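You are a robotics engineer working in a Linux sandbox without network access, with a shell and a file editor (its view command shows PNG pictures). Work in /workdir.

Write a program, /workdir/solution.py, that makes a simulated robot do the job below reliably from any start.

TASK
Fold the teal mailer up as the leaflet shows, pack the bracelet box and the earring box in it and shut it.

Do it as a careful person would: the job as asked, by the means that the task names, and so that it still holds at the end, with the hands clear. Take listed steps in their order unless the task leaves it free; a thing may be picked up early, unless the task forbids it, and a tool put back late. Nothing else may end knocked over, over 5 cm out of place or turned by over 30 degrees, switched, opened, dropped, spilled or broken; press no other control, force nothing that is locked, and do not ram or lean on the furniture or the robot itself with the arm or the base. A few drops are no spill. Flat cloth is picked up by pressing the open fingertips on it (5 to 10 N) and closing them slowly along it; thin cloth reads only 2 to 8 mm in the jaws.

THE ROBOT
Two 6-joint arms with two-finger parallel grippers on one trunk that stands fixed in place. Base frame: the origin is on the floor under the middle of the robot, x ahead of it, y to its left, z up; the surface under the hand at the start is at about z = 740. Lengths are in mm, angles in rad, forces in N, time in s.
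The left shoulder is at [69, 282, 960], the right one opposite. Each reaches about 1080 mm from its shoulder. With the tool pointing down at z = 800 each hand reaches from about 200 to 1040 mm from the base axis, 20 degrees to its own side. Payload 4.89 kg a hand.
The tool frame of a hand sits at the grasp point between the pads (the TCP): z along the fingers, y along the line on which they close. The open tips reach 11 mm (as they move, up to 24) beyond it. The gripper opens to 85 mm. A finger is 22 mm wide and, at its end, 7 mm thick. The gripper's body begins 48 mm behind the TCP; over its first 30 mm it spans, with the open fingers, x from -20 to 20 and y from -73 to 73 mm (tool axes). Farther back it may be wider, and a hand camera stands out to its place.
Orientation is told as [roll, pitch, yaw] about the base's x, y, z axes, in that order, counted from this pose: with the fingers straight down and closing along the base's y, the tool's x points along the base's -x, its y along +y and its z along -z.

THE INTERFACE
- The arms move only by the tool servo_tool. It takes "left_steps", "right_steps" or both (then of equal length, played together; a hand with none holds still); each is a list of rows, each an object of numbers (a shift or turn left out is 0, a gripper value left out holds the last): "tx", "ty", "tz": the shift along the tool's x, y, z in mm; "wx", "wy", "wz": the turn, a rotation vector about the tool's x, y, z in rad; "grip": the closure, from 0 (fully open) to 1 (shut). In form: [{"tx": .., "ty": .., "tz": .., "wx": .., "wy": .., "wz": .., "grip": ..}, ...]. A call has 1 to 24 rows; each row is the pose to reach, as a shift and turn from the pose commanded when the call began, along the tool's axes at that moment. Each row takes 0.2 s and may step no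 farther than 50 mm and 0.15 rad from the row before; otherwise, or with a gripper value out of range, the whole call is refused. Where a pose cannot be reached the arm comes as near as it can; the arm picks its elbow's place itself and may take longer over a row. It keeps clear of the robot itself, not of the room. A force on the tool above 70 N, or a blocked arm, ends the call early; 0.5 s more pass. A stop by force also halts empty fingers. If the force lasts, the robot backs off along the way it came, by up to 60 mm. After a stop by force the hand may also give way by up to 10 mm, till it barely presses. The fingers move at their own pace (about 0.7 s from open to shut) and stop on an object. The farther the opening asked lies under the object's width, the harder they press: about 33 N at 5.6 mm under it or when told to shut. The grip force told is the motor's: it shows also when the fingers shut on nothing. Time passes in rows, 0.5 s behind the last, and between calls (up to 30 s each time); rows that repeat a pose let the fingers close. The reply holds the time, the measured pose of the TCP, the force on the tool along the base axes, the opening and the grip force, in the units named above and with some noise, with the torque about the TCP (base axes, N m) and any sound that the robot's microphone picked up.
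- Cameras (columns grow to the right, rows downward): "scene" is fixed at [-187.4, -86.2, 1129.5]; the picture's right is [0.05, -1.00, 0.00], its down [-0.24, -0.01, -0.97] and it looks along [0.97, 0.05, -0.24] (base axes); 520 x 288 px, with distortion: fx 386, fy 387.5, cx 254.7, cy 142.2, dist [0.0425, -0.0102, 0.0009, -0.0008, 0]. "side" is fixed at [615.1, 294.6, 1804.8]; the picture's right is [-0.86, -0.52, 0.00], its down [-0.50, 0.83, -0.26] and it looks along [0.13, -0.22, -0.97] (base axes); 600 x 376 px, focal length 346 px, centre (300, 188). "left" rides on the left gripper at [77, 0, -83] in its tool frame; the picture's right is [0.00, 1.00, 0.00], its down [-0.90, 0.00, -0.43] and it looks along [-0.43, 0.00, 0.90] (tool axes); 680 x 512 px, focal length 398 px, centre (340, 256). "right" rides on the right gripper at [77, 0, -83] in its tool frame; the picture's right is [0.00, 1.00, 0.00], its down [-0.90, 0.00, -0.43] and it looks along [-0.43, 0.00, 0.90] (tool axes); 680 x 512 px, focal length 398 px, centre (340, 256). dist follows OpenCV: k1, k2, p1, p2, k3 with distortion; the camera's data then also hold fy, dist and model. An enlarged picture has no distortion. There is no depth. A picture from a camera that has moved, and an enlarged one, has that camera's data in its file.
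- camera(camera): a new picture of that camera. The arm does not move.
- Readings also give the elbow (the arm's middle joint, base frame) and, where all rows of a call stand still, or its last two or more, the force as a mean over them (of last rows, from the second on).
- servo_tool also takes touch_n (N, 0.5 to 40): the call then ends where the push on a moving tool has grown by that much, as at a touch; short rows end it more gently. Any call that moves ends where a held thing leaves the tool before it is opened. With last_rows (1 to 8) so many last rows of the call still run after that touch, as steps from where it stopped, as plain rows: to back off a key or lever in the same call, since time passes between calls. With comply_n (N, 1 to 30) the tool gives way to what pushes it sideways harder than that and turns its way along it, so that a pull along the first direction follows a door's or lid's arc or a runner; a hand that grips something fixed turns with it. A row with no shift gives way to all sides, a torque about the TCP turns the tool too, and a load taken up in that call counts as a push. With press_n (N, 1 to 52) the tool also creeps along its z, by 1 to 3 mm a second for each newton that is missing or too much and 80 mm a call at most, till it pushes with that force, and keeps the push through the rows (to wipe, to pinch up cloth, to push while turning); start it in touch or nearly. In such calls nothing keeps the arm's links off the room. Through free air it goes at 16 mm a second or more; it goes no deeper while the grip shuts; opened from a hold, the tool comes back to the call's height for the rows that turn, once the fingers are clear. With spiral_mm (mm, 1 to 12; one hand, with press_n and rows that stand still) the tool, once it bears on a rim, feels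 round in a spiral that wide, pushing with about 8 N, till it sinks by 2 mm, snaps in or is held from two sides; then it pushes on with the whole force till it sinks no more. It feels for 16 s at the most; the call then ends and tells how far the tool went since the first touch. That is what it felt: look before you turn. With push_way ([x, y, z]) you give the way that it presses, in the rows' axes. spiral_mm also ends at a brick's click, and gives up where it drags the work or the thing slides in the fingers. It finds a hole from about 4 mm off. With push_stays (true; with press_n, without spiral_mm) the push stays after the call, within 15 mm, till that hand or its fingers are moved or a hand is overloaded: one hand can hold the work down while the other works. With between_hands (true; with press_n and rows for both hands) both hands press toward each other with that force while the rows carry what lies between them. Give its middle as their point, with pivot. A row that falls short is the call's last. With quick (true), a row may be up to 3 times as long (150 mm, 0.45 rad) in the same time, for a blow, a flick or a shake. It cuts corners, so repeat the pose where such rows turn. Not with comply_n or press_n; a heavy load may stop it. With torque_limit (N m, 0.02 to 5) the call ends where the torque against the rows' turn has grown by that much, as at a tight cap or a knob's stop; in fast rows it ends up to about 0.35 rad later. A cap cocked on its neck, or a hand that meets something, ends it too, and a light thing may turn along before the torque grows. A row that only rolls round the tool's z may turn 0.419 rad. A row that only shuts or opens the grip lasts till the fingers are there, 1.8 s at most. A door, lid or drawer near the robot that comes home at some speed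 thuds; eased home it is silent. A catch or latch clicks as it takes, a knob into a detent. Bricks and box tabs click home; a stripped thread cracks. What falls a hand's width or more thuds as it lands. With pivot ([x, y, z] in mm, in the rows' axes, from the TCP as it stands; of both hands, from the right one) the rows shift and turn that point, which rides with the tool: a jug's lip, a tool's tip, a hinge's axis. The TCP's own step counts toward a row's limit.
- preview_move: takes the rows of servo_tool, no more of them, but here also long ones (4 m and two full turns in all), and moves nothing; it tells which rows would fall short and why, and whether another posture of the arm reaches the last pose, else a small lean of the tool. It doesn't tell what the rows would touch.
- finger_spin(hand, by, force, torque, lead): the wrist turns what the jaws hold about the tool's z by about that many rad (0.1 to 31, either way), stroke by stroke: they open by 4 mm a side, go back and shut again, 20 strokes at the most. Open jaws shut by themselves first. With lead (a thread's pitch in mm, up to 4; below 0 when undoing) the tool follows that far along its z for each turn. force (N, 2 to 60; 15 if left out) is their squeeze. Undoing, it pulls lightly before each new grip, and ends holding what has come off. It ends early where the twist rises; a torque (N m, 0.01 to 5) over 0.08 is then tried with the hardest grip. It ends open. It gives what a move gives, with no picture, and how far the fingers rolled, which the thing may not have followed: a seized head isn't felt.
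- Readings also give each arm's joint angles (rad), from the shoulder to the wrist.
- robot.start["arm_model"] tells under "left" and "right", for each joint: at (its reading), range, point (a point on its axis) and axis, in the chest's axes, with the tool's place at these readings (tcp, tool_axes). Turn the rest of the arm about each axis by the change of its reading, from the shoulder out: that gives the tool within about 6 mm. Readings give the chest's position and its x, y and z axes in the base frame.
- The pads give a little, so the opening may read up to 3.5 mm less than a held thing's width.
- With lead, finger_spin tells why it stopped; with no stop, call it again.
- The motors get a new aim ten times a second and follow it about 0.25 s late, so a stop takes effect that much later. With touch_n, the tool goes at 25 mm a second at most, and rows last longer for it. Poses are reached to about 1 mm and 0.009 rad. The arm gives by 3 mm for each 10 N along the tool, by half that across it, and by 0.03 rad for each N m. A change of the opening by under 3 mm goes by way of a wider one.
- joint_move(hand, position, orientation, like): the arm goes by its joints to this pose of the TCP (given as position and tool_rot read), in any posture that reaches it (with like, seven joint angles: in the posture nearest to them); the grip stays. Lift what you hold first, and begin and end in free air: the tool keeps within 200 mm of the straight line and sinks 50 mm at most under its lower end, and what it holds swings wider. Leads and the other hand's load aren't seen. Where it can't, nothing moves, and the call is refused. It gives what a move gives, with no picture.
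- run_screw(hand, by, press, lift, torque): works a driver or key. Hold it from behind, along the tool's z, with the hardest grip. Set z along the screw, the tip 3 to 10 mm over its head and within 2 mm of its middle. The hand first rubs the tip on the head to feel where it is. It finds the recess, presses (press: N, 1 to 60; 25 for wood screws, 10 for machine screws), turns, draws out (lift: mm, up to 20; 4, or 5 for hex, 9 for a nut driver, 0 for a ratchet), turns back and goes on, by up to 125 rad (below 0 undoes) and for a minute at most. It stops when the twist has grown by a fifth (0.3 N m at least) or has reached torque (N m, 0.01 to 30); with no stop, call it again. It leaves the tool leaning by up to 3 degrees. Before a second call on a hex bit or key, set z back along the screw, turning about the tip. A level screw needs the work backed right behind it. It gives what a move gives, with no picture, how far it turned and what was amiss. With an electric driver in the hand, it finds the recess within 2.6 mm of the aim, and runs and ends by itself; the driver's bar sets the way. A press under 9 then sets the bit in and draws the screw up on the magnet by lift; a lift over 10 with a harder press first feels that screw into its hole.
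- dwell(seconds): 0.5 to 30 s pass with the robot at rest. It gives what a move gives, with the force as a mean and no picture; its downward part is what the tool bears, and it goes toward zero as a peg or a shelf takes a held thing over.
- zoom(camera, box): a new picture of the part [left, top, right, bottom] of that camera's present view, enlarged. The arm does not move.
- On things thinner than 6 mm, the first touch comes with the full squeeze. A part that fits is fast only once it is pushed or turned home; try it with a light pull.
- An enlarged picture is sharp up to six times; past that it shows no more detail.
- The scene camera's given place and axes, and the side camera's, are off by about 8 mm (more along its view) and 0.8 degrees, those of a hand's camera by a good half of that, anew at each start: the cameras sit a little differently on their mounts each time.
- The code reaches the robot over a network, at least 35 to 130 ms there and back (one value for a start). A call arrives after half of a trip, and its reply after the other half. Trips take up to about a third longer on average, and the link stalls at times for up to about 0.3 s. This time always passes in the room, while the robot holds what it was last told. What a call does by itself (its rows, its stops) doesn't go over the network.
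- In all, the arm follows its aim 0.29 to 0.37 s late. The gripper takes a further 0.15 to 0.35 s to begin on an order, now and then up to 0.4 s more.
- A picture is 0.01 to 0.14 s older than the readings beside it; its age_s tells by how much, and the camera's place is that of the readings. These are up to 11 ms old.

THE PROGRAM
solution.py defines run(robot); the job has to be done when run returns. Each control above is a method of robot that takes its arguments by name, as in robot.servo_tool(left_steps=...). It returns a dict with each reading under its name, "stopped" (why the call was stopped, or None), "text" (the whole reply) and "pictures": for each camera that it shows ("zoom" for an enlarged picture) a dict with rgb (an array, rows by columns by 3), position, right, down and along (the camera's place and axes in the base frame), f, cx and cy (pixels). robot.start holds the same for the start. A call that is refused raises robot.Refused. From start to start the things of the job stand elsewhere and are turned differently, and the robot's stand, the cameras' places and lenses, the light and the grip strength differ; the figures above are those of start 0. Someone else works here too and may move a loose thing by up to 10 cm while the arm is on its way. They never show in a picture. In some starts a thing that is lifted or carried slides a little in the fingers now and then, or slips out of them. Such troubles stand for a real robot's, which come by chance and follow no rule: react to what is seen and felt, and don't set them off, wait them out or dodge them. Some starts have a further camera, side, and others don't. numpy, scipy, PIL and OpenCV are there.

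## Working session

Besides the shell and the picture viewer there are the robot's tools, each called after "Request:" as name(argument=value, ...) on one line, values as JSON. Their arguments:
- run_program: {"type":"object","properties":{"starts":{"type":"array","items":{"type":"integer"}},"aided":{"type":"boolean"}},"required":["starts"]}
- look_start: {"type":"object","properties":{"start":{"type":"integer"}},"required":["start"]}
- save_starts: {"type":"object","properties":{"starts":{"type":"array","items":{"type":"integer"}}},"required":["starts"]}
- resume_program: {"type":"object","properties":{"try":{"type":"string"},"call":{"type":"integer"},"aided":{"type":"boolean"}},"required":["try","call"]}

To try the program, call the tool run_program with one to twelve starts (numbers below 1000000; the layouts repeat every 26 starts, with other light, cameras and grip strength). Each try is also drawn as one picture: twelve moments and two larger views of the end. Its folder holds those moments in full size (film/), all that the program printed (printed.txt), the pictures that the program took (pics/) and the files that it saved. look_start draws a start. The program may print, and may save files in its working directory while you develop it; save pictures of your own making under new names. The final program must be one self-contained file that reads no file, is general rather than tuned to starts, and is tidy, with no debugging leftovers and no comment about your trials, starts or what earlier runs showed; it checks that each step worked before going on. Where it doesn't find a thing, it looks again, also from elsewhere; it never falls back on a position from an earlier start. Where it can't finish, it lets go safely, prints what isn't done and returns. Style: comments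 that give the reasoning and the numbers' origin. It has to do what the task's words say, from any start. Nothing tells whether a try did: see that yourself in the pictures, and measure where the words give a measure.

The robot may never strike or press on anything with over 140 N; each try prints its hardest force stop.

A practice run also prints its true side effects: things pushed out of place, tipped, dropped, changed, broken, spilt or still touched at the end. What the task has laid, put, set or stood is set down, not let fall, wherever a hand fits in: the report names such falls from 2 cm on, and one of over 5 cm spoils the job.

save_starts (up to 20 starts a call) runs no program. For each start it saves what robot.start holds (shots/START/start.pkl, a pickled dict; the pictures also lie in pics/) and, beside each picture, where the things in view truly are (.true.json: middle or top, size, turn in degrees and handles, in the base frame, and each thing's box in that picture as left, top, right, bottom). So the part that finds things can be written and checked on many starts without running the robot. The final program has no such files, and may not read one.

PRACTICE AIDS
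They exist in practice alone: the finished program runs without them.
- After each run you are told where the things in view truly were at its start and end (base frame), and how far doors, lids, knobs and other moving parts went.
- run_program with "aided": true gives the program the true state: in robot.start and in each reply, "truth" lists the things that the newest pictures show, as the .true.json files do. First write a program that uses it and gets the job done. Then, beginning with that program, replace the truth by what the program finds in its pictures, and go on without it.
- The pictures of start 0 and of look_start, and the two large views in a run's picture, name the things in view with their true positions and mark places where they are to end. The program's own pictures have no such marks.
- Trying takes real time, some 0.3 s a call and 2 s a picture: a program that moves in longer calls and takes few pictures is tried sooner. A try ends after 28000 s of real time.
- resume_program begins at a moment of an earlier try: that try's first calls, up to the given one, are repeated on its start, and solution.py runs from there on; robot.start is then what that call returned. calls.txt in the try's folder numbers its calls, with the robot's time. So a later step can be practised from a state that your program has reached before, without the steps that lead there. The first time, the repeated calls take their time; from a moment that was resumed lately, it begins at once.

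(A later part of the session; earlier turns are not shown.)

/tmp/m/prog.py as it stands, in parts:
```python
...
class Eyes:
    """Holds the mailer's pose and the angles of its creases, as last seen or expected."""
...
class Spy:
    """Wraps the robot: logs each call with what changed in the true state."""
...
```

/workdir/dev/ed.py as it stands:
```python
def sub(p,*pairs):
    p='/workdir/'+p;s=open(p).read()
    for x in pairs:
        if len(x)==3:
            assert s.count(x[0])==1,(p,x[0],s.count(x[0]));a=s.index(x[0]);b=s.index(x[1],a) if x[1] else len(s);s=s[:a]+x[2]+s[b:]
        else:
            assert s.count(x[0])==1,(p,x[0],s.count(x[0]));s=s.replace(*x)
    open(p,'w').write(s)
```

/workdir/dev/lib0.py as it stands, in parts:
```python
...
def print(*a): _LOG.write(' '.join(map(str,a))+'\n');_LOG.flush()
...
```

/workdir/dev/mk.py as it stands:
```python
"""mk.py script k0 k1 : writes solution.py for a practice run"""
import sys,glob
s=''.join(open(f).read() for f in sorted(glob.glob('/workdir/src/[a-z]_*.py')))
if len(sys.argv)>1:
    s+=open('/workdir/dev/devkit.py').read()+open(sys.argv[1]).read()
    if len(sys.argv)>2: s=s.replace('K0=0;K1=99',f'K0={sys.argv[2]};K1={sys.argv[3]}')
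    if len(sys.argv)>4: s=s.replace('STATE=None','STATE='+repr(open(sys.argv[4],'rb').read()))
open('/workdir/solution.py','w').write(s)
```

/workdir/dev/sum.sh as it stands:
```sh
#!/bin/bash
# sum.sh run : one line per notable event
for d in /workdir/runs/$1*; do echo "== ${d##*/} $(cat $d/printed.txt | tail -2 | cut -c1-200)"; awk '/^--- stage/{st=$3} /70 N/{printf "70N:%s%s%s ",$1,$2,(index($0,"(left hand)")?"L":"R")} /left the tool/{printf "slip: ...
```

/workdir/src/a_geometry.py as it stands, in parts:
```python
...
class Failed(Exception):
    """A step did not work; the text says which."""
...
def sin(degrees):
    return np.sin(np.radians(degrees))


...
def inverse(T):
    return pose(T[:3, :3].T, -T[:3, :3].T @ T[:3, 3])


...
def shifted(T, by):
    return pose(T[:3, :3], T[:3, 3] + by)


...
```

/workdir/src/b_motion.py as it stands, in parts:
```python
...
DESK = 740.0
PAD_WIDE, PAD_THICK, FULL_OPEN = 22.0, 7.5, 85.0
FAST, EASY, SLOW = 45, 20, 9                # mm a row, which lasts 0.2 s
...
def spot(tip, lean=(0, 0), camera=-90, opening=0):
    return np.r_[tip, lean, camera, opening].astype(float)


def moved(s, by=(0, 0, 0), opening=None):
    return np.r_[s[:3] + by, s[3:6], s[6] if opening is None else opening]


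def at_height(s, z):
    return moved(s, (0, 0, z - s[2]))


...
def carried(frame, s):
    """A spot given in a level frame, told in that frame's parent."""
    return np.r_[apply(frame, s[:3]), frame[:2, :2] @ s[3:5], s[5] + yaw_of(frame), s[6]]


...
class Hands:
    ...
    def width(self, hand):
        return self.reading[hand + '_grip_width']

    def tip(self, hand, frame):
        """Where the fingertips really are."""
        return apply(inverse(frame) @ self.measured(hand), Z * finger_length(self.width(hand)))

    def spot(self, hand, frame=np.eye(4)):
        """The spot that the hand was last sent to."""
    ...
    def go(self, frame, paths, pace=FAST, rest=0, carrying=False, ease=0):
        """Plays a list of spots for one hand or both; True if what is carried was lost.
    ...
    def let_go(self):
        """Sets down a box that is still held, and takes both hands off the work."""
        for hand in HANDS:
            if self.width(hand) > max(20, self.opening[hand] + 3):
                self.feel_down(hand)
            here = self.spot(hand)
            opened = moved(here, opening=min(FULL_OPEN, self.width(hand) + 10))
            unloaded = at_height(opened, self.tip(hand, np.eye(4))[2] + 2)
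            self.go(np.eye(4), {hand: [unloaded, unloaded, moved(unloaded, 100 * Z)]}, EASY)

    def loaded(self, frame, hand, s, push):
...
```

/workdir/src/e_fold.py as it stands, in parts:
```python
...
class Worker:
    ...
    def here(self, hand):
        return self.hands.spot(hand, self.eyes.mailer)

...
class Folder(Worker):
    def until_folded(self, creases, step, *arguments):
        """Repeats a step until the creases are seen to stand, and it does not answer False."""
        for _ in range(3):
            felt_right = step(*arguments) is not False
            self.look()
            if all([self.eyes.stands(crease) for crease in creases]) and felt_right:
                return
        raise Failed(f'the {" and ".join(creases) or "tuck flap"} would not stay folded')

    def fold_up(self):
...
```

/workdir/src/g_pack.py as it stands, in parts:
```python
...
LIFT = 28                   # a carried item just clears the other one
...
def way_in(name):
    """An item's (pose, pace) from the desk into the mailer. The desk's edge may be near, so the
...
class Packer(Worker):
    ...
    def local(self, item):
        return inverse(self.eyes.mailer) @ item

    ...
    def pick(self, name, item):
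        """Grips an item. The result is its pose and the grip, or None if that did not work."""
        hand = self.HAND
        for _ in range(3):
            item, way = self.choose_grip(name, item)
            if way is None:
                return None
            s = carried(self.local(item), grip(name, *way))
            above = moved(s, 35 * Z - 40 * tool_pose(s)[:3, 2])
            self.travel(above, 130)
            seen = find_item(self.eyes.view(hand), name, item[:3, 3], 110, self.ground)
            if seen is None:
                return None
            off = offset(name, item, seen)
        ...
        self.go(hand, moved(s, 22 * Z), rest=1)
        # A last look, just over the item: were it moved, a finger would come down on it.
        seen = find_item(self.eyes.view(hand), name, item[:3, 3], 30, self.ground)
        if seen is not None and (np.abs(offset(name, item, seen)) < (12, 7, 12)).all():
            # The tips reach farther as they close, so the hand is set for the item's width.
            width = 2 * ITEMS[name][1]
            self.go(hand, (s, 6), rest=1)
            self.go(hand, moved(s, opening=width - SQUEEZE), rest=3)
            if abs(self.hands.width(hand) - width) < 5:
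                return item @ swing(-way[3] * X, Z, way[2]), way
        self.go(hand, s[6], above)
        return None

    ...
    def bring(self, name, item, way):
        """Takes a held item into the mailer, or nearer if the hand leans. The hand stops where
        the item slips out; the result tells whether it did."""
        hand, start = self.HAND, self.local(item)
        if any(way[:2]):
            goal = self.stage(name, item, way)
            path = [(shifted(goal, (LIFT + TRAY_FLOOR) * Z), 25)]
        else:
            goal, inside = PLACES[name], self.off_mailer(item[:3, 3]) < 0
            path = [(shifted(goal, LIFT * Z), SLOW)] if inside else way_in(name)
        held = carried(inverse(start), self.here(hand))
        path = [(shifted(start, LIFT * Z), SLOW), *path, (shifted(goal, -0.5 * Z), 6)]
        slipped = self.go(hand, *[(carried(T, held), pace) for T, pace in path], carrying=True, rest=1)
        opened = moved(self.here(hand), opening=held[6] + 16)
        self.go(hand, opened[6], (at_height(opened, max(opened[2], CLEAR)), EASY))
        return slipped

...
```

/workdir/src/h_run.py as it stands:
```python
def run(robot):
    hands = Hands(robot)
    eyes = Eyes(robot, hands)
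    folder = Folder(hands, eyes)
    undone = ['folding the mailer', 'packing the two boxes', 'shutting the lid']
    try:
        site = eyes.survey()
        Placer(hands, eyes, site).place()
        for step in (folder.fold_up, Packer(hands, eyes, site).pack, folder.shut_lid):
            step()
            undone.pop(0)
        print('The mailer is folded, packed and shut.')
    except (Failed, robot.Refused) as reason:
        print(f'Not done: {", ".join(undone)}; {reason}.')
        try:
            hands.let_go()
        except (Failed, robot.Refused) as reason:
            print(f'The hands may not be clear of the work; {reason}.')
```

View /workdir/pics/seq.png

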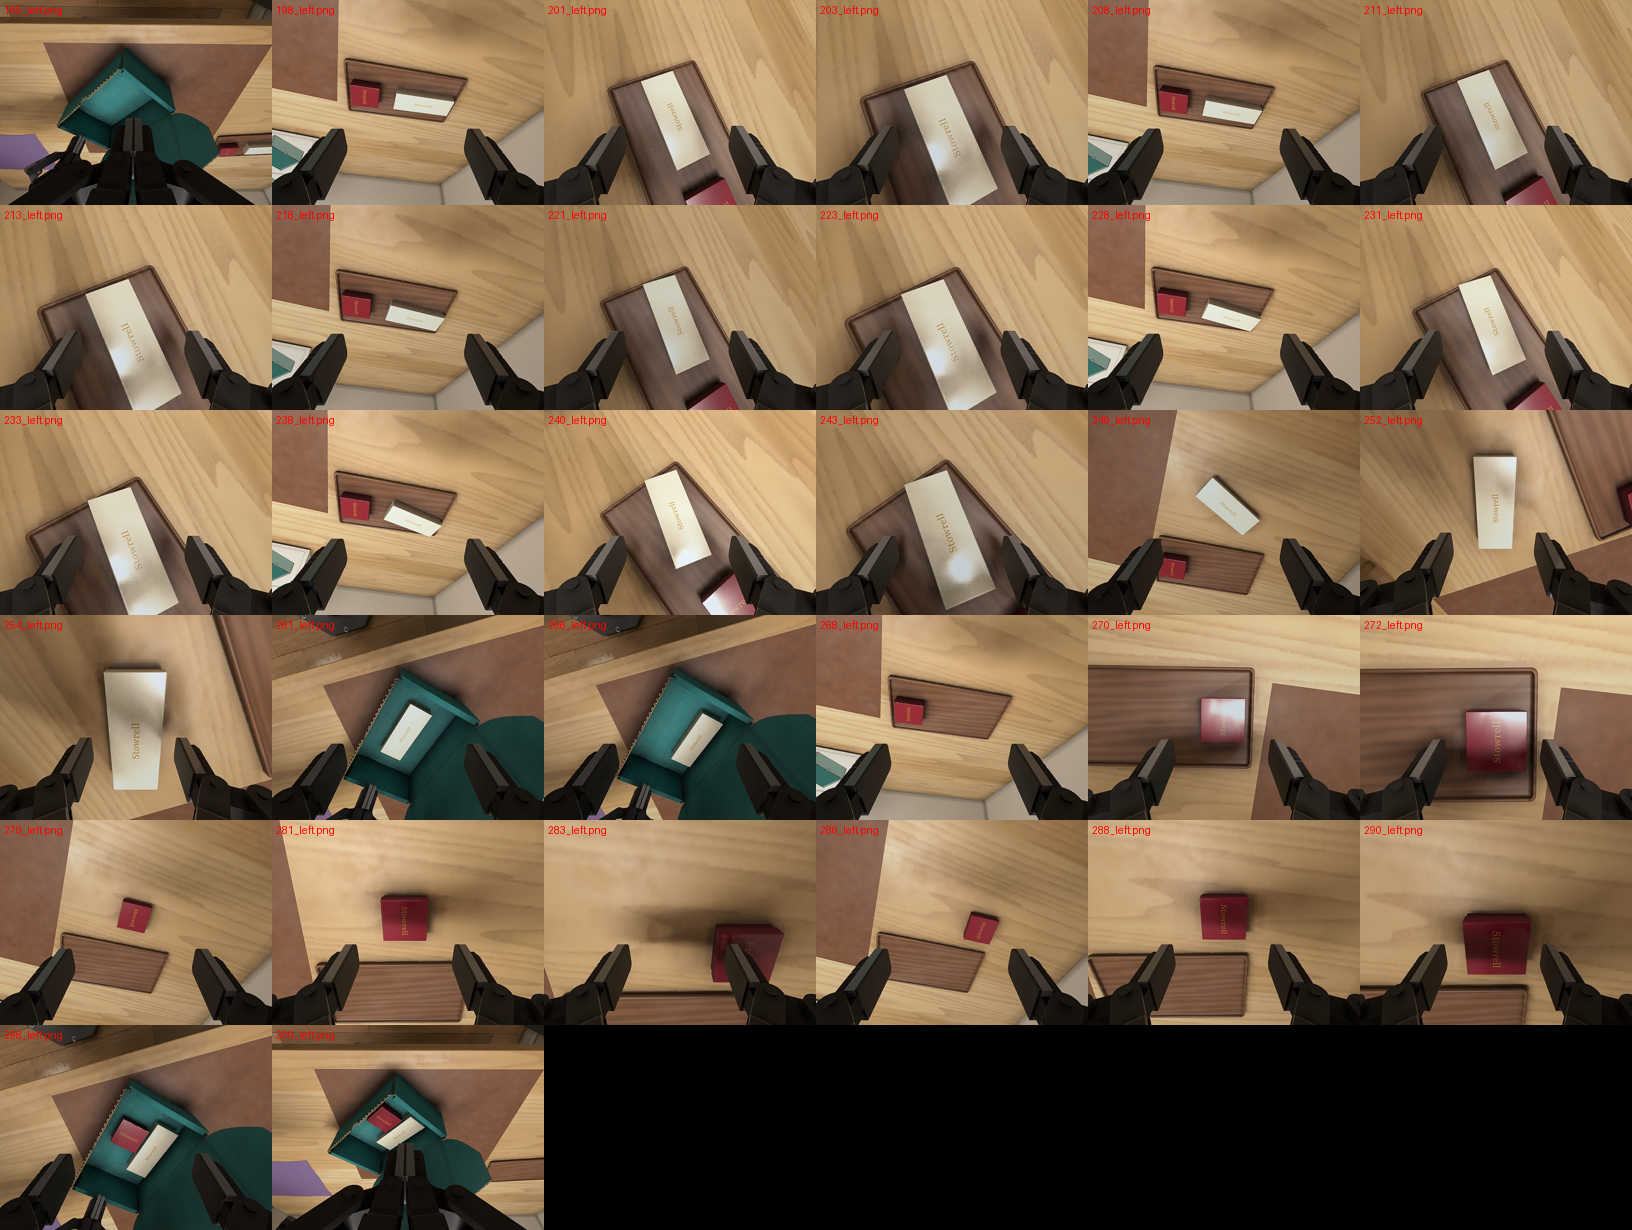

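```bash
cd /workdir && for d in runs/036_*; do echo $d $(ls $d/pics | grep png | sed 's/.png//; s/_left/L/; s/_right/R/' | awk '{printf "%s", substr($0,4,1)}'); done; grep -h "pick\|bring" runs/0*_start31/log.txt | head -20; cat dev/devkit.py
```

```text
runs/036_start104 LR__LRLRLRLRLRLRRLRRLRLLRRLRLLRRLRLLLLLLLLLLLRLLRRLRRLRRLR
runs/036_start105 LR__LRLRLRLRLRLRRLRRLRLLRRLRLLRRLRLLLLLLLLLLLLLLRLLRRLRRLRRLR
runs/036_start106 LR__LRLRLRLRLRLRRLRRLRLLRRLRLLRRLRLLLLLLLLLLLRLLRRLRRLRRLR
runs/036_start107 LR__LRLRLRLRLRLRRLRRLRLLRRLRLLRRLRLLLLLLLLLLLRLLRRLRRLRRLR
runs/036_start108 LR__LRLRLRLRLRLRRLRRLRLLRRLRLLRRLRLLLLLLLLLLLRLLRRLRRLRRLR
runs/036_start109 LR__LRLRLRLRLRLRLRLRRLRRLRLLRRLRLLRRLRLLLLLLLLLLLLLLLLLLLLLLLLLLLLLLLLRLLRRLRRLRRLR
runs/036_start110 LR__LRLRLRLRLRLRRLRRLRLLRRLRLLRRLRLLLLLLLLLLLLLLLLLRLLRRLRRLRRLR
runs/036_start111 LR__LRLRLRLRLRLRLRLRLRLRRLRRLRLLRRLRLLRRLRLLLLLLLLLLLLLLLLLRLLRRLRRLRRLR
runs/036_start112 LR__LRLRLRLRLRLRLRLRRLRRLRLLRRLRLLRRLRLLLLLLLLLLLRLLRRLRRLRRLR
runs/036_start113 LR__LRLRLRLRLRLRLRLRLRLRRLRRLRLLRRLRLLRRLRLLLLLLLLLLLLLLLLLRLLRRLRRLRRLR
runs/036_start114 LR__LRLRLRLRLRLRLRLRRLRRLRLLRRLRLLRRLRLLLLLLLLLLLLLLLLLLLLRLLRRLRRLRRLR
runs/036_start115 LR__LRLRLRLRLRLRRLRRLRLLRRLRLLRRLRLLLLLLLLLLLLLLLLLLRLLRRLRRLRRLR
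[158] pick 314.0s/640 L(-170.9,445.4,21.4)w75.9 r45N | 
[159] pick 315.4s/643 L(-171.0,443.9,23.8)w47.1F(-0,0,1) r45N | brac(974,-5,754,49,0) 
[160] pick 316.7s/647 L(-163.5,421.8,80.5)w75.6 r44N | brac(977,-6,753,48,0) 
[165] pick 329.4s/674 L(-171.9,446.6,22.0)w76.2 r45N | 
[166] pick 330.9s/677 L(-171.1,445.3,24.0)w46.9F(1,-0,2) r45N | brac(977,-3,754,44,0) 
[175] pick 352.1s/725 L(-291.7,249.1,4.4)w62.6 r45N | 
[176] pick 353.6s/728 L(-291.4,249.2,5.9)w41.9 r45N | 
[188] pick 385.2s/803 L(-84.4,377.0,12.1)w70.6 r45N | 
[189] pick 387.3s/807 L(-84.9,376.2,13.5)w49.3 r44N | 
[196] pick 403.4s/844 L(-232.4,302.6,4.8)w70.1 r44N | 
[197] pick 405.6s/849 L(-232.6,303.1,5.5)w49.2 r44N | 


# ---- development only ----
import pickle, os, builtins, time, traceback
_T0=time.time()
np.set_printoptions(precision=1,suppress=True,linewidth=220)
_LOG=open('log.txt','w')
def log(*a): _LOG.write(' '.join(map(str,a))+'\n');_LOG.flush()
SH={'front wall':'F','back wall':'B','lid':'lid','tuck flap':'tuck','left front ear':'LFe','right front ear':'RFe','left back ear':'LBe','right back ear':'RBe','left outer wall':'Lo','left wall top':'Lt','left inner wall':'Li','right outer wall':'Ro','right wall top':'Rt','right inner wall':'Ri','left lid wing':'Lw','right lid wing':'Rw'}
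def iv(v,n=0): return '('+','.join(f'{x:.{n}f}' for x in v)+')'
def ismock(r): return type(r).__module__=='mock'
class Spy:
    """Wraps the robot: logs each call with what changed in the true state."""
    def __init__(s,robot):
        SPY[:]=[s];s.r=robot;s.start=robot.start;s.Refused=robot.Refused;s.true={};s.shown={};s.note(robot.start);s.M=np.eye(4)
    def note(s,r):
        o=''
        for t in r.get('truth',[]):
            n=t['name'];s.true[n]=t
            if n[12:] in SH:
                if abs(t['now']-s.shown.get(n,0))>1.5: s.shown[n]=t['now'];o+=f" {SH[n[12:]]}={t['now']:.0f}"
            elif n in('teal mailer','bracelet box','earring box'):
                v=np.r_[t['centre'],t['yaw'],t['tilt']]
                if np.abs(v-s.shown.get(n,0)).max()>1.2: s.shown[n]=v;o+=f" {n[:4]}{iv(v)}"
        return o
    def trueM(s):
        t=s.true['teal mailer'];return flat_pose(*t['centre'][:2],t['yaw'],DESK)
    def angle(s,n): return s.true['teal mailer '+n]['now']
    def __getattr__(s,name):
        def f(**k):
            import inspect
            r=getattr(s.r,name)(**k)
            st=[x for x in inspect.stack(0)[1:] if x.function not in('call','go','both','press','f')]
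            o=f"[{s.r._n-(not ismock(s.r))}] {st[0].function}"+(f" {r['time']:.1f}s"+('' if ismock(s.r) else f"/{time.time()-_T0:.0f}") if 'time' in r else ' '+name+' '+k.get('camera',''))
            ch=s.note(r);M=s.trueM() if 'teal mailer' in s.true else s.eyes.mailer if hasattr(s.__dict__.get('eyes'),'mailer') and s.eyes.mailer is not None else np.eye(4)
            for h in HANDS:
                if h+'_steps' in k:
                    R=Rotation.from_euler('xyz',r[h+'_tool_rot']).as_matrix()@np.diag([-1.,1,-1]);w=r[h+'_grip_width']
                    o+=f" {h[0].upper()}{iv(apply(inverse(M)@pose(R,r[h+'_position']),Z*finger_length(w)),1)}"+(f"w{w:.1f}" if w>.6 else '')
                    F=M[:3,:3].T@r.get(h+'_mean force',r[h+'_ft_force'])
                    if np.abs(F).max()>1.3: o+='F'+iv(F)
                elif h+'_ft_force' in r and np.linalg.norm(r[h+'_ft_force'])>3 and not ismock(s.r): o+=f" {h[0]}{np.linalg.norm(r[h+'_ft_force']):.0f}N"
            extra=[l[:230] for l in r['text'].split('\n') if l and ('short by' in l or 'reach' in l or not l.startswith(('time','left','right','chest','stops so'))) and name not in('camera','zoom')]
            if name!='camera' or ch: log(o+' |'+ch,r.get('mock',''),*extra)
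            return r
        return f
class TrueEyes:
    def __init__(s,spy): s.spy=spy;s.look()
    def look(s,*a,**k): s.mailer=s.spy.trueM()
def stages(L,k0,k1,mark,before=lambda:0):
    try:
        for k,s in enumerate(L):
            if k0<=k<=k1: log('--- stage',k);before();s();mark(k+1)
    except Exception as e: log('EXC',repr(e),[f'{x.name}:{x.lineno}' for x in traceback.extract_tb(e.__traceback__)][1:])
def resync(H):
    for h in HANDS:
        F=H.force(h);T=H.measured(h)
        if H.opening[h]<1: H.opening[h]=0
        if np.linalg.norm(F)>3: H.told[h]=shifted(T,-H.arms[h].give(T)@F);H.guessed.add(h)
        if ismock(H.robot.r): H.told[h]=H.robot.r.cmd[h].copy();H.guessed.discard(h)
_look=Eyes.look
_fo=fit_outline;FITS=[]
def fit_outline(*a):
    r=_fo(*a);FITS.append(r[2]);return r
def look(s,hands=HANDS,doubt=0):
    exp=dict(s.angles);M0=s.mailer;FITS.clear();r=_look(s,hands,doubt);s.fits=max(FITS);spy=s.robot;o=''
    T={n:spy.angle(n) for n in s.angles if 'teal mailer '+n in spy.true}
    if 'teal mailer' in spy.true:
        D=inverse(spy.trueM())@s.mailer;o=f'err{iv([*D[:2,3],yaw_of(D)],1)} '+' '.join(f"{SH[n]}={a:.0f}/{T[n]:.0f}" for n,a in s.angles.items() if n in T and abs(a-T[n])>4)
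    else: o=iv([*s.mailer[:2,3],yaw_of(s.mailer)],1)+' '+' '.join(f"{SH[n]}={a:.0f}" for n,a in s.angles.items() if abs(a-spy.shown.get(n,0))>2.5);spy.shown.update(s.angles)
    log(f'   look {s.fits:.2f} moved {r:.1f}',o)
    import json
    open('looks.txt','a').write(json.dumps(dict(n=spy.r._n,hands=list(hands),pos=[v.nominal[:3,3].tolist() for v in s.views],M0=M0.tolist(),M=s.mailer.tolist(),exp=exp,got=s.angles,true=T,trueM=spy.trueM().tolist() if 'teal mailer' in spy.true else None,errors={h:e.tolist() for h,e in s.errors.items()}))+'\n')
    return r
Eyes.look=look
_stands=Eyes.stands
def stands(s,c):
    a=s.angles[c];r=_stands(s,c)
    if a!=s.angles[c] or not r: log(f'   scan {c} {a:.0f}>{s.angles[c]:.0f}')
    return r
Eyes.stands=stands
_find_item=find_item;SPY=[]
def find_item(view,name,near,reach,ground):
    r=_find_item(view,name,near,reach,ground);t=SPY[0].true.get(name)
    log('   item',name[:4],None if r is None else 'err'+iv([*(r[:2,3]-t['centre'][:2]),wrap(yaw_of(r)-t['yaw'],90)],1) if t else iv([*r[:3,3],yaw_of(r)]))
    import json
    open('items.txt','a').write(json.dumps(dict(pos=view.nominal[:3,3].tolist(),err=SPY[0].eyes.errors['left'].tolist(),name=name,near=list(near),reach=reach,true=t,got=None if r is None else r.tolist()))+'\n')
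    return r
```

```bash
cd /workdir && ls runs/036_start114/pics | grep png | sed -n '39,59p' | tr '\n' ' '; ls runs/036_start115/pics | grep png | sed -n '35,53p' | tr '\n' ' '; python - <<'E'
import glob
from PIL import Image,ImageDraw
fs=sorted(glob.glob('/workdir/runs/036_start114/pics/*.png'))[39:57]+sorted(glob.glob('/workdir/runs/036_start115/pics/*.png'))[35:52]
W,H=230,173;n=6
M=Image.new('RGB',(W*n,H*((len(fs)+n-1)//n)))
for i,f in enumerate(fs):
    im=Image.open(f).convert('RGB').resize((W,H));ImageDraw.Draw(im).text((4,4),f.split('/')[-3][-3:]+' '+f.split('/')[-1],fill=(255,0,0))
    M.paste(im,(i%n*W,i//n*H))
M.save('/workdir/pics/seq.png')
E
```

```text
196_left.png 199_left.png 201_left.png 203_left.png 210_left.png 212_left.png 214_left.png 218_left.png 220_left.png 222_left.png 230_left.png 234_left.png 236_left.png 239_left.png 241_left.png 247_left.png 249_left.png 252_left.png 259_left.png 261_left.png 262_right.png 177_left.png 179_left.png 185_left.png 187_left.png 189_left.png 196_left.png 198_left.png 201_left.png 208_left.png 213_left.png 215_left.png 217_left.png 219_left.png 226_left.png 228_left.png 230_left.png 238_left.png 240_left.png 241_right.png 
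```

View /workdir/pics/seq.png

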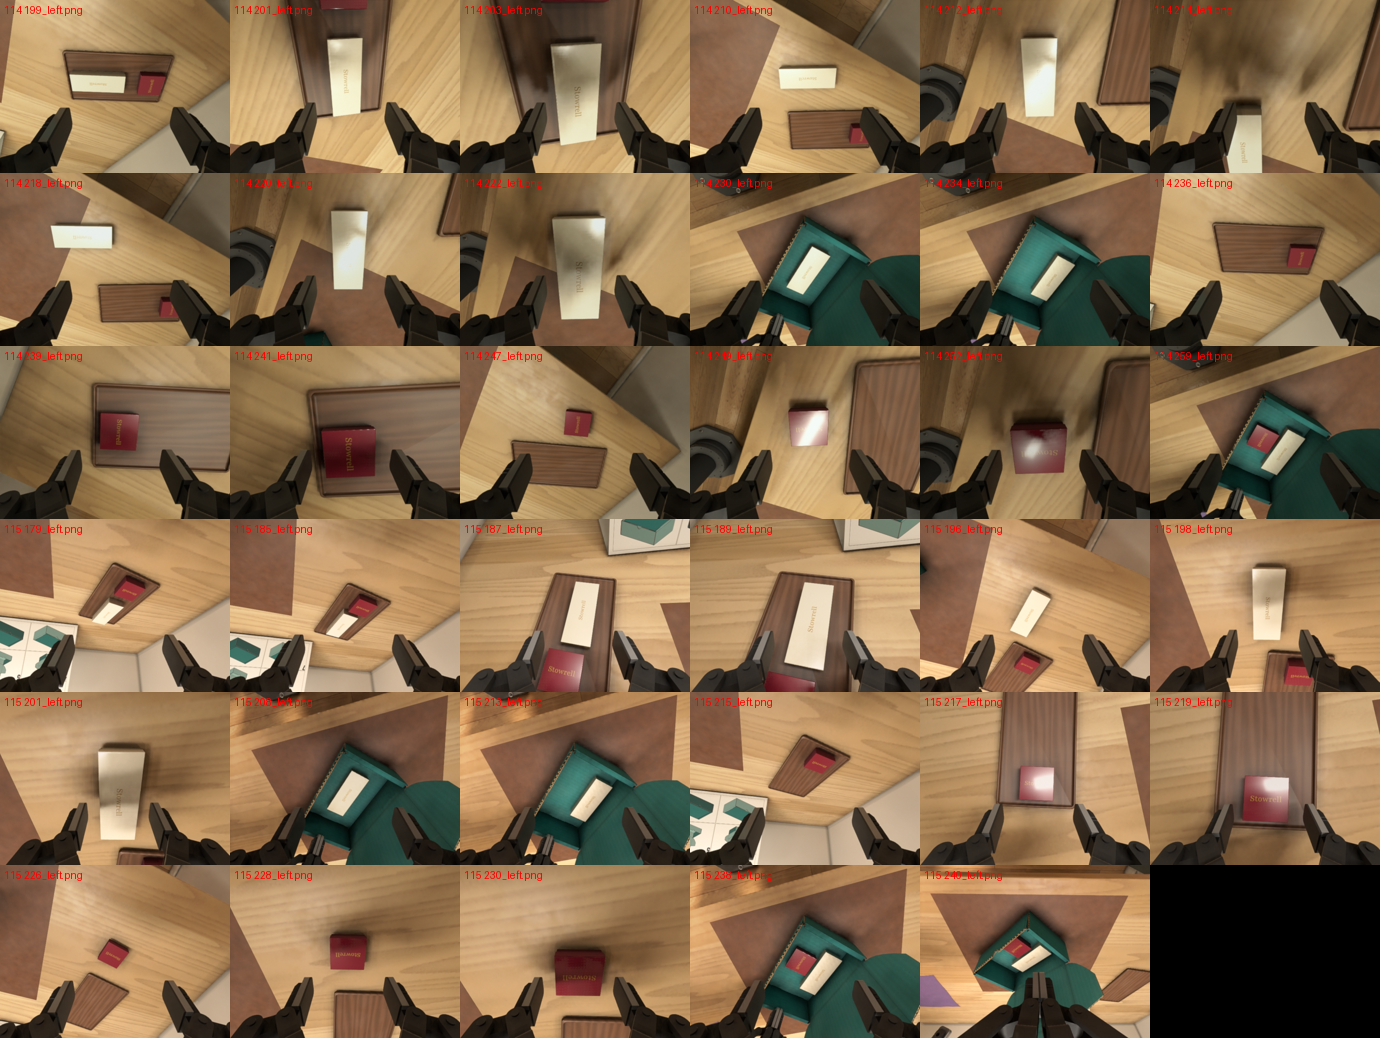

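```bash
cd /workdir/dev && python - <<'E'
from ed import sub
sub('src/g_pack.py',
("""            if abs(self.hands.width(hand) - width) < 5:
""","""            # Friction keeps an item from turning square to askew pads, so it then reads wider.
            if -5 < self.hands.width(hand) - width < 5 + PAD_WIDE * abs(sin(way[2])):
"""),
("""        held = carried(inverse(start), self.here(hand))
""","""        held, width = carried(inverse(start), self.here(hand)), self.hands.width(hand)
"""),
("""        opened = moved(self.here(hand), opening=held[6] + 16)
""","""        if slipped:
            print(f'The {name} slipped out of the fingers, and is fetched again.')
        opened = moved(self.here(hand), opening=width + 10)
"""))
sub('src/b_motion.py',
("""            here = self.spot(hand)
            opened = moved(here, opening=min(FULL_OPEN, self.width(hand) + 10))
            unloaded = at_height(opened, self.tip(hand, np.eye(4))[2] + 2)
            self.go(np.eye(4), {hand: [unloaded, unloaded, moved(unloaded, 100 * Z)]}, EASY)
""","""            unloaded = at_height(self.spot(hand), self.tip(hand, np.eye(4))[2] + 2)
            opening = min(FULL_OPEN, self.width(hand) + 10)
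            self.go(np.eye(4), {hand: [unloaded, opening, moved(unloaded, 100 * Z, opening)]}, EASY)
"""))
sub('src/e_fold.py',
("""        for _ in range(3):
            felt_right = step(*arguments) is not False
""","""        what = ' and '.join(creases) or 'tuck flap'
        for attempt in range(3):
            if attempt:
                print(f'Folding the {what} again.')
            felt_right = step(*arguments) is not False
"""),
("""        raise Failed(f'the {" and ".join(creases) or "tuck flap"} would not stay folded')
""","""        raise Failed(f'the {what} would not stay folded')
"""))
sub('src/h_run.py',
("""    except (Failed, robot.Refused) as reason:
        print(f'Not done""","""    except Exception as reason:             # whatever it is, no hand may stay pressed on the work
        print(f'Not done"""))
E
cd /workdir; cat dev/t6.py | head -30; cat > dev/t7.py <<'E'
# forced failures, to test let_go in the clean run(); the mode follows from the start's own readings
_run=run
def run(robot,k0=0,k1=99,mark=None):
    mode=os.environ.get('MODE') or {691:'none',694:'carry',526:'pinch'}[round([t for t in robot.start['truth'] if t['name']=='teal mailer'][0]['centre'][0])]
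    spy=Spy(robot)
    if mode=='carry':
        def bring(s,name,item,way):
            start=s.local(item);held=carried(inverse(start),s.here('left'))
            s.go('left',*[(carried(T,held),p) for T,p in [(shifted(start,LIFT*Z),SLOW)]+way_in(name)[:5]],carrying=True);raise Failed('test')
        Packer.bring=bring
    if mode=='pinch':
        ob=Folder.overbend
        def overbend(s,hand,*a):
            ob(s,hand,*a)
            if hand=='left': raise Failed('test')
        Folder.overbend=overbend
    _run(spy)
MOCK=dict(start=int(os.environ.get('S',16)))
E
(S=0 MODE=carry timeout 280 python dev/run.py dev/t7.py 0 99 2>&1 | tail -7 | cut -c1-200); python dev/mk.py dev/t7.py
```

```text
MOCK=dict(start=int(os.environ.get('S',11)));K0=0;K1=99;STATE=None
DROPS=eval(os.environ.get('D','{"bracelet box":[-118,-88,-60],"earring box":[-108,-92,-70]}'))
def run(robot,k0=K0,k1=K1,mark=lambda k:0):
    import base64,zlib
    spy=Spy(robot);H=Hands(spy);E=Eyes(spy,H);spy.eyes=E;f=Folder(H,E);resync(H);S=Site.__new__(Site)
    E.mailer,E.angles,E.errors,S.__dict__=pickle.loads(zlib.decompress(base64.b64decode(STATE or robot.state)))
    P=Packer(H,E,S);L='left';real=P.bring
    def bring(name,item,way):
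        if any(way[:2]) or not DROPS[name]: return real(name,item,way)
        x=DROPS[name].pop(0);start=P.local(item);held=carried(inverse(start),P.here(L));w=way_in(name)
        path=[(shifted(start,LIFT*Z),SLOW)]+(w[:4] if P.off_mailer(item[:3,3])>0 else [(shifted(start,75*Z),20)])+[(blend(w[3][0],w[4][0],(x+150)/130),30)]
        P.go(L,*[(carried(T,held),p) for T,p in path],held[6]+20,rest=3);log('=== DROP',x);P.go(L,at_height(P.here(L),CLEAR))
        return True
    P.bring=bring;fl=P.find_lump
    def find_lump(n):
        r=fl(n);t=spy.true[n];log('   LUMP',iv(r),'true',iv(apply(inverse(E.mailer),t['centre'])),t['tilt']);return r
    P.find_lump=find_lump
    stages([P.pack],0,0,lambda k:0)
   look 1.00 moved 1.0 err(0.5,0.3,-0.2) Lt=89/80 Li=90/101 Rt=89/80 Ri=90/101
[155] travel 279.7s L(-359.1,164.4,169.5)w85.0 | 
   item brac err(0.0,1.0,0.0)
[157] let_go 282.0s L(-360.4,164.5,270.3)w85.0 | 
[158] let_go 284.5s R(86.5,-18.2,170.0)w10.3 | teal(611,-47,741,-102,0) 

99s real, sim 0..285s, peak 50N
```

```bash
cd /workdir; python - <<'E'
s=open('dev/t7.py').read()
s=s.replace("    spy=Spy(robot)\n","    spy=Spy(robot);ini=Eyes.__init__\n    def init(s,*a): ini(s,*a);spy.eyes=s\n    Eyes.__init__=init\n")
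open('dev/t7.py','w').write(s)
E
(S=0 MODE=carry timeout 400 python dev/run.py dev/t7.py 0 99 2>&1 | grep -i "not done\|let_go\|bring\|real" | cut -c1-200); python dev/mk.py dev/t7.py
```

```text
Not done: packing the two boxes, shutting the lid; test.
[163] bring 291.6s L(-20.2,-9.2,83.1)w41.9 | brac(607,-26,829,78,0) 
[165] let_go 297.5s L(-19.5,-9.3,108.4)w51.9 | F=84 left_coup>F
[166] let_go 300.0s R(87.0,-18.5,170.5)w10.3 | 
107s real, sim 0..300s, peak 50N
```

Request:
run_program(starts=[104,106,109], aided=true)

```text
start 104: the program ran to its end; ended at 337 s after 167 calls; force stops 1, the hardest at 70 N; side effects: none; picture: runs/037_start104/film.png
truly, at the start (base frame, mm): teal mailer middle [694.0, -24.0, 741.0], turned -176.0 degrees; bracelet box middle [854.0, 300.0, 753.0], turned 111.0 degrees; teal mailer inside top [695.0, -28.0, 743.0], turned -176.0 degrees; earring box middle [894.0, 198.0, 753.0], turned 21.0 degrees; teal mailer tuck flap middle [713.0, -296.0, 741.0], turned to -0.0 degrees (shut 90.0, open 0.0); teal mailer lid middle [707.0, -208.0, 741.0], turned to 0.0 degrees (shut 90.0, open 0.0); mailer leaflet middle [883.0, -394.0, 873.0], turned -133.0 degrees; teal mailer right lid wing middle [597.0, -216.0, 741.0], turned to 0.0 degrees (shut 90.0, open 0.0); teal mailer left lid wing middle [817.0, -201.0, 741.0], turned to 0.0 degrees (shut 90.0, open 0.0); teal mailer back wall middle [701.0, -117.0, 741.0], turned to -0.0 degrees (shut 90.0, open 0.0); teal mailer right back ear middle [579.0, -124.0, 741.0], turned to 0.0 degrees (shut 90.0, open 0.0); teal mailer left back ear middle [823.0, -107.0, 741.0], turned to 0.0 degrees (shut 90.0, open 0.0); teal mailer right outer wall middle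 [565.0, -33.0, 741.0], turned to 0.0 degrees (shut 90.0, open 0.0); teal mailer left outer wall middle [824.0, -15.0, 741.0], turned to 0.0 degrees (shut 90.0, open 0.0); teal mailer right wall top middle [530.0, -35.0, 741.0], turned to 0.0 degrees (shut 90.0, open 0.0); teal mailer left wall top middle [859.0, -13.0, 741.0], turned to 0.0 degrees (shut 90.0, open 0.0)
truly, at the end (base frame, mm): teal mailer middle [608.0, -39.0, 741.0], turned -102.0 degrees; bracelet box middle [602.0, -21.0, 752.0], turned 78.0 degrees; teal mailer inside top [612.0, -40.0, 743.0], turned -102.0 degrees; earring box middle [894.0, 198.0, 753.0], turned 21.0 degrees; teal mailer lid middle [680.0, -55.0, 864.0], turned to -8.3 degrees (shut 90.0, open 0.0); teal mailer left wall top middle [628.0, 54.0, 805.0], turned to 89.7 degrees (shut 90.0, open 0.0); teal mailer front wall middle [546.0, -26.0, 773.0], turned to 86.4 degrees (shut 90.0, open 0.0); teal mailer right lid wing middle [657.0, -163.0, 865.0], turned to 0.1 degrees (shut 90.0, open 0.0); teal mailer back wall middle [669.0, -52.0, 773.0], turned to 88.4 degrees (shut 90.0, open 0.0); teal mailer left lid wing middle [701.0, 54.0, 865.0], turned to 3.7 degrees (shut 90.0, open 0.0); teal mailer tuck flap middle [694.0, -58.0, 950.0], turned to -0.4 degrees (shut 90.0, open 0.0); teal mailer left inner wall middle [627.0, 50.0, 774.0], turned to 89.6 degrees (shut 90.0, open 0.0); teal mailer left outer wall middle [628.0, 57.0, 773.0], turned to 89.5 degrees (shut 90.0, open 0.0); teal mailer left front ear middle [593.0, 61.0, 773.0], turned to 89.5 degrees (shut 90.0, open 0.0); teal mailer right wall top middle [588.0, -132.0, 804.0], turned to 93.5 degrees (shut 90.0, open 0.0); teal mailer left back ear middle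 [662.0, 47.0, 772.0], turned to 89.5 degrees (shut 90.0, open 0.0)
truly, parts that move: teal mailer tuck flap turns from 90 (shut) to 0 (open) degrees: -0 at the start, -50.9 to 89.9 on the way, -0.4 at the end; teal mailer lid turns from 90 (shut) to 0 (open) degrees: 0 at the start, -25.8 to 6.9 on the way, -8.3 at the end; teal mailer right lid wing turns from 90 (shut) to 0 (open) degrees: 0 at the start, 0 to 0.2 on the way, 0.1 at the end; teal mailer left lid wing turns from 90 (shut) to 0 (open) degrees: 0 at the start, 0 to 3.7 on the way, 3.7 at the end; teal mailer back wall turns from 90 (shut) to 0 (open) degrees: -0 at the start, -0.1 to 156.5 on the way, 88.4 at the end; teal mailer right back ear turns from 90 (shut) to 0 (open) degrees: 0 at the start, -57.7 to 159.8 on the way, 89.5 at the end; teal mailer left back ear turns from 90 (shut) to 0 (open) degrees: 0 at the start, -57.7 to 157.8 on the way, 89.5 at the end; teal mailer right outer wall turns from 90 (shut) to 0 (open) degrees: 0 at the start, -0.1 to 90.4 on the way, 89.6 at the end
Not done: packing the two boxes, shutting the lid; test.

start 106: the program ran to its end; ended at 130 s after 69 calls; force stops 0; side effects: mailer flap is still touched; picture: runs/037_start106/film.png
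truly, at the start (base frame, mm): teal mailer middle [526.0, 384.0, 741.0], turned -137.0 degrees; bracelet box middle [536.0, 639.0, 753.0], turned -4.0 degrees; teal mailer inside top [529.0, 381.0, 743.0], turned -137.0 degrees; earring box middle [426.0, 647.0, 753.0], turned -94.0 degrees; wooden order tray middle [496.0, 642.0, 744.0], turned -94.0 degrees; teal mailer left front ear middle [554.0, 535.0, 741.0], turned to -0.0 degrees (shut 90.0, open 0.0); teal mailer front wall middle [463.0, 452.0, 741.0], turned to 0.0 degrees (shut 90.0, open 0.0); teal mailer right lid wing middle [571.0, 173.0, 741.0], turned to 0.0 degrees (shut 90.0, open 0.0); teal mailer left outer wall middle [622.0, 472.0, 741.0], turned to 0.0 degrees (shut 90.0, open 0.0); teal mailer left wall top middle [647.0, 496.0, 741.0], turned to 0.0 degrees (shut 90.0, open 0.0); teal mailer right back ear middle [498.0, 234.0, 741.0], turned to 0.0 degrees (shut 90.0, open 0.0); teal mailer left inner wall middle [673.0, 519.0, 741.0], turned to 0.0 degrees (shut 90.0, open 0.0); teal mailer right inner wall middle [380.0, 249.0, 741.0], turned to 0.0 degrees (shut 90.0, open 0.0); teal mailer right wall top middle [405.0, 273.0, 741.0], turned to 0.0 degrees (shut 90.0, open 0.0); teal mailer right front ear middle [374.0, 369.0, 741.0], turned to -0.0 degrees (shut 90.0, open 0.0); teal mailer right outer wall middle [431.0, 296.0, 741.0], turned to 0.0 degrees (shut 90.0, open 0.0)
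truly, at the end (base frame, mm): teal mailer middle [346.0, 269.0, 742.0], turned -106.0 degrees; bracelet box middle [536.0, 639.0, 753.0], turned -4.0 degrees; teal mailer inside top [350.0, 268.0, 743.0], turned -106.0 degrees; earring box middle [426.0, 647.0, 753.0], turned -94.0 degrees; teal mailer tuck flap middle [371.0, 262.0, 948.0], turned to -8.3 degrees (shut 90.0, open 0.0); teal mailer lid middle [380.0, 259.0, 862.0], turned to -6.0 degrees (shut 90.0, open 0.0); teal mailer left lid wing middle [410.0, 365.0, 862.0], turned to 0.2 degrees (shut 90.0, open 0.0); teal mailer back wall middle [397.0, 254.0, 772.0], turned to 105.2 degrees (shut 90.0, open 0.0); teal mailer left back ear middle [442.0, 366.0, 774.0], turned to -27.4 degrees (shut 90.0, open 0.0); teal mailer right lid wing middle [350.0, 153.0, 862.0], turned to 0.1 degrees (shut 90.0, open 0.0); teal mailer left outer wall middle [382.0, 394.0, 742.0], turned to 0.0 degrees (shut 90.0, open 0.0); teal mailer front wall middle [286.0, 286.0, 773.0], turned to 87.4 degrees (shut 90.0, open 0.0); teal mailer left wall top middle [391.0, 427.0, 742.0], turned to 0.9 degrees (shut 90.0, open 0.0); teal mailer left front ear middle [307.0, 405.0, 771.0], turned to -25.2 degrees (shut 90.0, open 0.0); teal mailer right back ear middle [377.0, 136.0, 774.0], turned to -27.3 degrees (shut 90.0, open 0.0); teal mailer left inner wall middle [401.0, 460.0, 742.0], turned to 0.1 degrees (shut 90.0, open 0.0)
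truly, parts that move: teal mailer left front ear turns from 90 (shut) to 0 (open) degrees: -0 at the start, -53.8 to -0 on the way, -25.2 at the end; teal mailer front wall turns from 90 (shut) to 0 (open) degrees: 0 at the start, 0 to 153.5 on the way, 87.4 at the end; teal mailer right lid wing turns from 90 (shut) to 0 (open) degrees: 0 at the start, 0 to 0.1 on the way, 0.1 at the end; teal mailer left outer wall turns from 90 (shut) to 0 (open) degrees: 0 at the start, -0.2 to 0.1 on the way, 0 at the end; teal mailer left wall top turns from 90 (shut) to 0 (open) degrees: 0 at the start, 0 to 1.8 on the way, 0.9 at the end; teal mailer right back ear turns from 90 (shut) to 0 (open) degrees: 0 at the start, -59 to 0 on the way, -27.3 at the end; teal mailer left inner wall turns from 90 (shut) to 0 (open) degrees: 0 at the start, 0 to 0.1 on the way, 0.1 at the end; teal mailer right inner wall turns from 90 (shut) to 0 (open) degrees: 0 at the start, 0 to 0 on the way, 0 at the end
Not done: folding the mailer, packing the two boxes, shutting the lid; test.

start 109: the program ran to its end; ended at 541 s after 267 calls; force stops 1, the hardest at 70 N; side effects: none; picture: runs/037_start109/film.png
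truly, at the start (base frame, mm): teal mailer middle [691.0, -143.0, 741.0], turned 146.0 degrees; bracelet box middle [975.0, -9.0, 753.0], turned 52.0 degrees; teal mailer inside top [689.0, -146.0, 743.0], turned 146.0 degrees; earring box middle [907.0, -95.0, 753.0], turned -38.0 degrees; teal mailer lid middle [587.0, -295.0, 741.0], turned to 0.0 degrees (shut 90.0, open 0.0); teal mailer left lid wing middle [677.0, -358.0, 741.0], turned to 0.0 degrees (shut 90.0, open 0.0); teal mailer back wall middle [638.0, -220.0, 741.0], turned to -0.0 degrees (shut 90.0, open 0.0); teal mailer tuck flap middle [537.0, -367.0, 741.0], turned to -0.0 degrees (shut 90.0, open 0.0); teal mailer left back ear middle [740.0, -288.0, 741.0], turned to 0.0 degrees (shut 90.0, open 0.0); teal mailer right lid wing middle [495.0, -233.0, 741.0], turned to 0.0 degrees (shut 90.0, open 0.0); teal mailer right back ear middle [538.0, -149.0, 741.0], turned to 0.0 degrees (shut 90.0, open 0.0); teal mailer left outer wall middle [798.0, -216.0, 741.0], turned to 0.0 degrees (shut 90.0, open 0.0); teal mailer left wall top middle [827.0, -236.0, 741.0], turned to 0.0 degrees (shut 90.0, open 0.0); teal mailer right outer wall middle [584.0, -69.0, 741.0], turned to 0.0 degrees (shut 90.0, open 0.0); teal mailer left inner wall middle [855.0, -255.0, 741.0], turned to 0.0 degrees (shut 90.0, open 0.0); teal mailer right wall top middle [555.0, -50.0, 741.0], turned to 0.0 degrees (shut 90.0, open 0.0)
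truly, at the end (base frame, mm): teal mailer middle [533.0, -177.0, 741.0], turned -91.0 degrees; bracelet box middle [565.0, -172.0, 752.0], turned 89.0 degrees; teal mailer inside top [537.0, -177.0, 743.0], turned -91.0 degrees; earring box middle [513.0, -162.0, 752.0], turned -1.0 degrees; teal mailer right wall top middle [531.0, -272.0, 804.0], turned to 92.5 degrees (shut 90.0, open 0.0); teal mailer left wall top middle [534.0, -82.0, 805.0], turned to 87.9 degrees (shut 90.0, open 0.0); teal mailer right front ear middle [494.0, -271.0, 774.0], turned to 89.5 degrees (shut 90.0, open 0.0); teal mailer left front ear middle [498.0, -81.0, 774.0], turned to 89.5 degrees (shut 90.0, open 0.0); teal mailer right outer wall middle [531.0, -275.0, 773.0], turned to 89.5 degrees (shut 90.0, open 0.0); teal mailer right lid wing middle [537.0, -261.0, 779.0], turned to 98.1 degrees (shut 90.0, open 0.0); teal mailer right inner wall middle [531.0, -268.0, 773.0], turned to 86.8 degrees (shut 90.0, open 0.0); teal mailer left outer wall middle [535.0, -78.0, 773.0], turned to 89.5 degrees (shut 90.0, open 0.0); teal mailer left lid wing middle [540.0, -93.0, 779.0], turned to 98.0 degrees (shut 90.0, open 0.0); teal mailer left inner wall middle [534.0, -85.0, 774.0], turned to 91.5 degrees (shut 90.0, open 0.0); teal mailer right back ear middle [567.0, -273.0, 774.0], turned to 89.5 degrees (shut 90.0, open 0.0); teal mailer left back ear middle [571.0, -82.0, 774.0], turned to 89.5 degrees (shut 90.0, open 0.0)
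truly, parts that move: teal mailer lid turns from 90 (shut) to 0 (open) degrees: 0 at the start, -39.5 to 96.5 on the way, 96.3 at the end; teal mailer left lid wing turns from 90 (shut) to 0 (open) degrees: 0 at the start, 0 to 172 on the way, 98 at the end; teal mailer back wall turns from 90 (shut) to 0 (open) degrees: -0 at the start, -0.1 to 157.8 on the way, 85.2 at the end; teal mailer tuck flap turns from 90 (shut) to 0 (open) degrees: -0 at the start, -51 to 104.2 on the way, 82.5 at the end; teal mailer left back ear turns from 90 (shut) to 0 (open) degrees: 0 at the start, -62.4 to 159 on the way, 89.5 at the end; teal mailer right lid wing turns from 90 (shut) to 0 (open) degrees: 0 at the start, 0 to 171.6 on the way, 98.1 at the end; teal mailer right back ear turns from 90 (shut) to 0 (open) degrees: 0 at the start, -62.4 to 159.1 on the way, 89.5 at the end; teal mailer left outer wall turns from 90 (shut) to 0 (open) degrees: 0 at the start, -0.7 to 90.4 on the way, 89.5 at the end
The mailer is folded, packed and shut.
```

```bash
cd /workdir; dev/sum.sh 037; grep -B2 -A2 "70 N" runs/037_start104/log.txt runs/037_start109/log.txt -h | cut -c1-260; echo; grep -h "pick" runs/037_start109/log.txt | head -4; tail -4 runs/037_start104/log.txt | cut -c1-200; tail -4 runs/037_start106/log.txt | cut -c1-220; grep -h -B1 -A1 "70 N" runs/035_start86/log.txt | cut -c1-260
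```

```text
== 037_start104 Not done: packing the two boxes, shutting the lid; test.
70N:[141]roll_overL 
== 037_start106 Not done: folding the mailer, packing the two boxes, shutting the lid; test.

== 037_start109 The mailer is folded, packed and shut.
70N:[31]standR 
[139] bear 281.4s/717 L(-28.9,-10.3,6.2)F(5,2,34) | 
[140] roll_over 285.7s/729 l35N R(91.3,-1.4,15.2)w33.2F(-12,1,-1) | Ro=89 Ri=64 Rt=98 RFe=90 RBe=90 
[141] roll_over 286.8s/733 l3N R(95.1,-1.7,16.8)w9.5F(-13,0,-0) | teal(611,-41,741,-104,0) Ri=108 Rt=72  stopped in row 1 (left hand): the force on the tool passed its limit at 70 N (the readings are from after the stop); the commanded pose is now the measured
[142] roll_over 288.6s/739 L(-24.9,-9.8,7.1) R(95.1,-0.6,16.7)w9.5F(3,0,6) | 
[143] roll_over 289.7s/742 R(95.1,-0.7,16.7)w9.5F(-1,1,12) | 
--
[29] stand 47.0s/88 L(-165.1,68.1,-0.3)F(-2,2,3) R(163.7,-71.0,-0.1)F(3,-2,7) | 
[30] stand 52.6s/101 L(-166.5,69.2,-0.1)F(0,3,5) R(163.0,-69.8,-0.3)F(-1,-1,3) | teal(567,-173,741,-123,0) 
[31] stand 54.3s/106 L(-165.3,71.3,-0.1)F(0,-1,2) R(163.4,-68.9,-0.1) | teal(564,-173,741,-118,0)  stopped in row 6 (right hand): the force on the tool passed its limit at 70 N (the readings are from after the stop); the commanded pose is now the measured one
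[32] stand 59.9s/119 L(-166.0,68.1,-0.1)F(2,3,4) R(164.3,-68.5,-0.1) | teal(547,-184,742,-95,0) 
[33] stand 62.9s/127 L(-164.6,67.7,-0.1)F(1,3,6) R(164.1,-70.1,0.5) | teal(535,-180,742,-91,0) 

[168] pick 339.4s/828 L(-177.6,437.8,41.8)w76.6 r44N | 
[170] pick 342.0s/836 L(-175.9,438.5,20.1)w76.6 r44N | 
[171] pick 343.7s/842 L(-176.1,437.9,22.5)w45.6F(-0,-1,2) r44N | brac(976,-5,754,42,0) 
[178] pick 362.0s/900 L(-274.3,312.6,26.4)w62.3 r45N | 
[164] bring 327.5s/854 L(-18.7,-11.3,83.5)w41.4 r45N | brac(603,-21,827,77,0) 
[165] feel_down 331.4s/867 L(-17.7,-9.5,9.0)w41.4 r4N | brac(605,-22,753,77,0)  stopped in row 5 (left hand): the force on the tool changed by as much as was asked; the commanded pose now lies on the 
[166] let_go 333.9s/874 L(-16.0,-6.2,111.4)w51.5 r5N | teal(608,-39,741,-102,0) brac(602,-21,752,78,0) 
[167] let_go 336.6s/878 R(82.9,-16.5,173.3)w9.9 | 
[66] overbend 119.1s/252 L(-28.7,20.1,30.8)F(2,7,32) r3N | B=151 lid=-16 LBe=-34 RBe=-34 
[67] overbend 122.9s/261 L(-28.8,17.4,26.6)F(-0,5,24) r7N | tuck=-40 B=157 lid=-25 LBe=-59 RBe=-59 
[68] let_go 126.1s/269 L(-28.0,11.1,128.6)w10.0 | teal(422,262,741,-96,0) tuck=-47 lid=-7 B=145 LBe=-31 RBe=-31 
[69] let_go 129.8s/277 R(25.0,-0.9,251.6)w12.8 | teal(346,269,742,-106,0) tuck=-8 B=105 LBe=-27 RBe=-27 
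[156] roll_over 320.1s/764 l35N R(92.1,-0.5,16.5)w33.6F(-11,-0,-1) | Ro=89 Ri=64 Rt=98 RBe=90 
[157] roll_over 321.3s/767 l4N R(95.1,-2.4,17.8)w9.1F(-12,1,-1) | teal(598,-105,741,-95,0) Ri=108 Rt=72  stopped in row 1 (left hand): the force on the tool passed its limit at 70 N (the readings are from after the stop); the commanded pose is now the measured
[158] roll_over 323.2s/770 L(-28.1,-9.6,6.9) R(94.8,-2.0,17.4)w9.1F(4,-1,8) | 
```

```bash
cd /workdir/dev && python - <<'E'
from ed import sub
sub('src/b_motion.py',
('''        """Sets down a box that is still held, and takes both hands off the work."""
''','''        """Sets down a box that is still held, and takes both hands up over the mailer's lid. The
        fingers open wide enough that a springy flap cannot wedge between them."""
'''),
("""            opening = min(FULL_OPEN, self.width(hand) + 10)
            self.go(np.eye(4), {hand: [unloaded, opening, moved(unloaded, 100 * Z, opening)]}, EASY)
""","""            opening = np.clip(self.width(hand) + 10, 50, FULL_OPEN)
            away = at_height(moved(unloaded, opening=opening), max(unloaded[2], DESK + 280))
            self.go(np.eye(4), {hand: [unloaded, opening, away]}, EASY)
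"""))
E
cd /workdir; python dev/mk.py dev/t7.py
```

```text
(no output)
```

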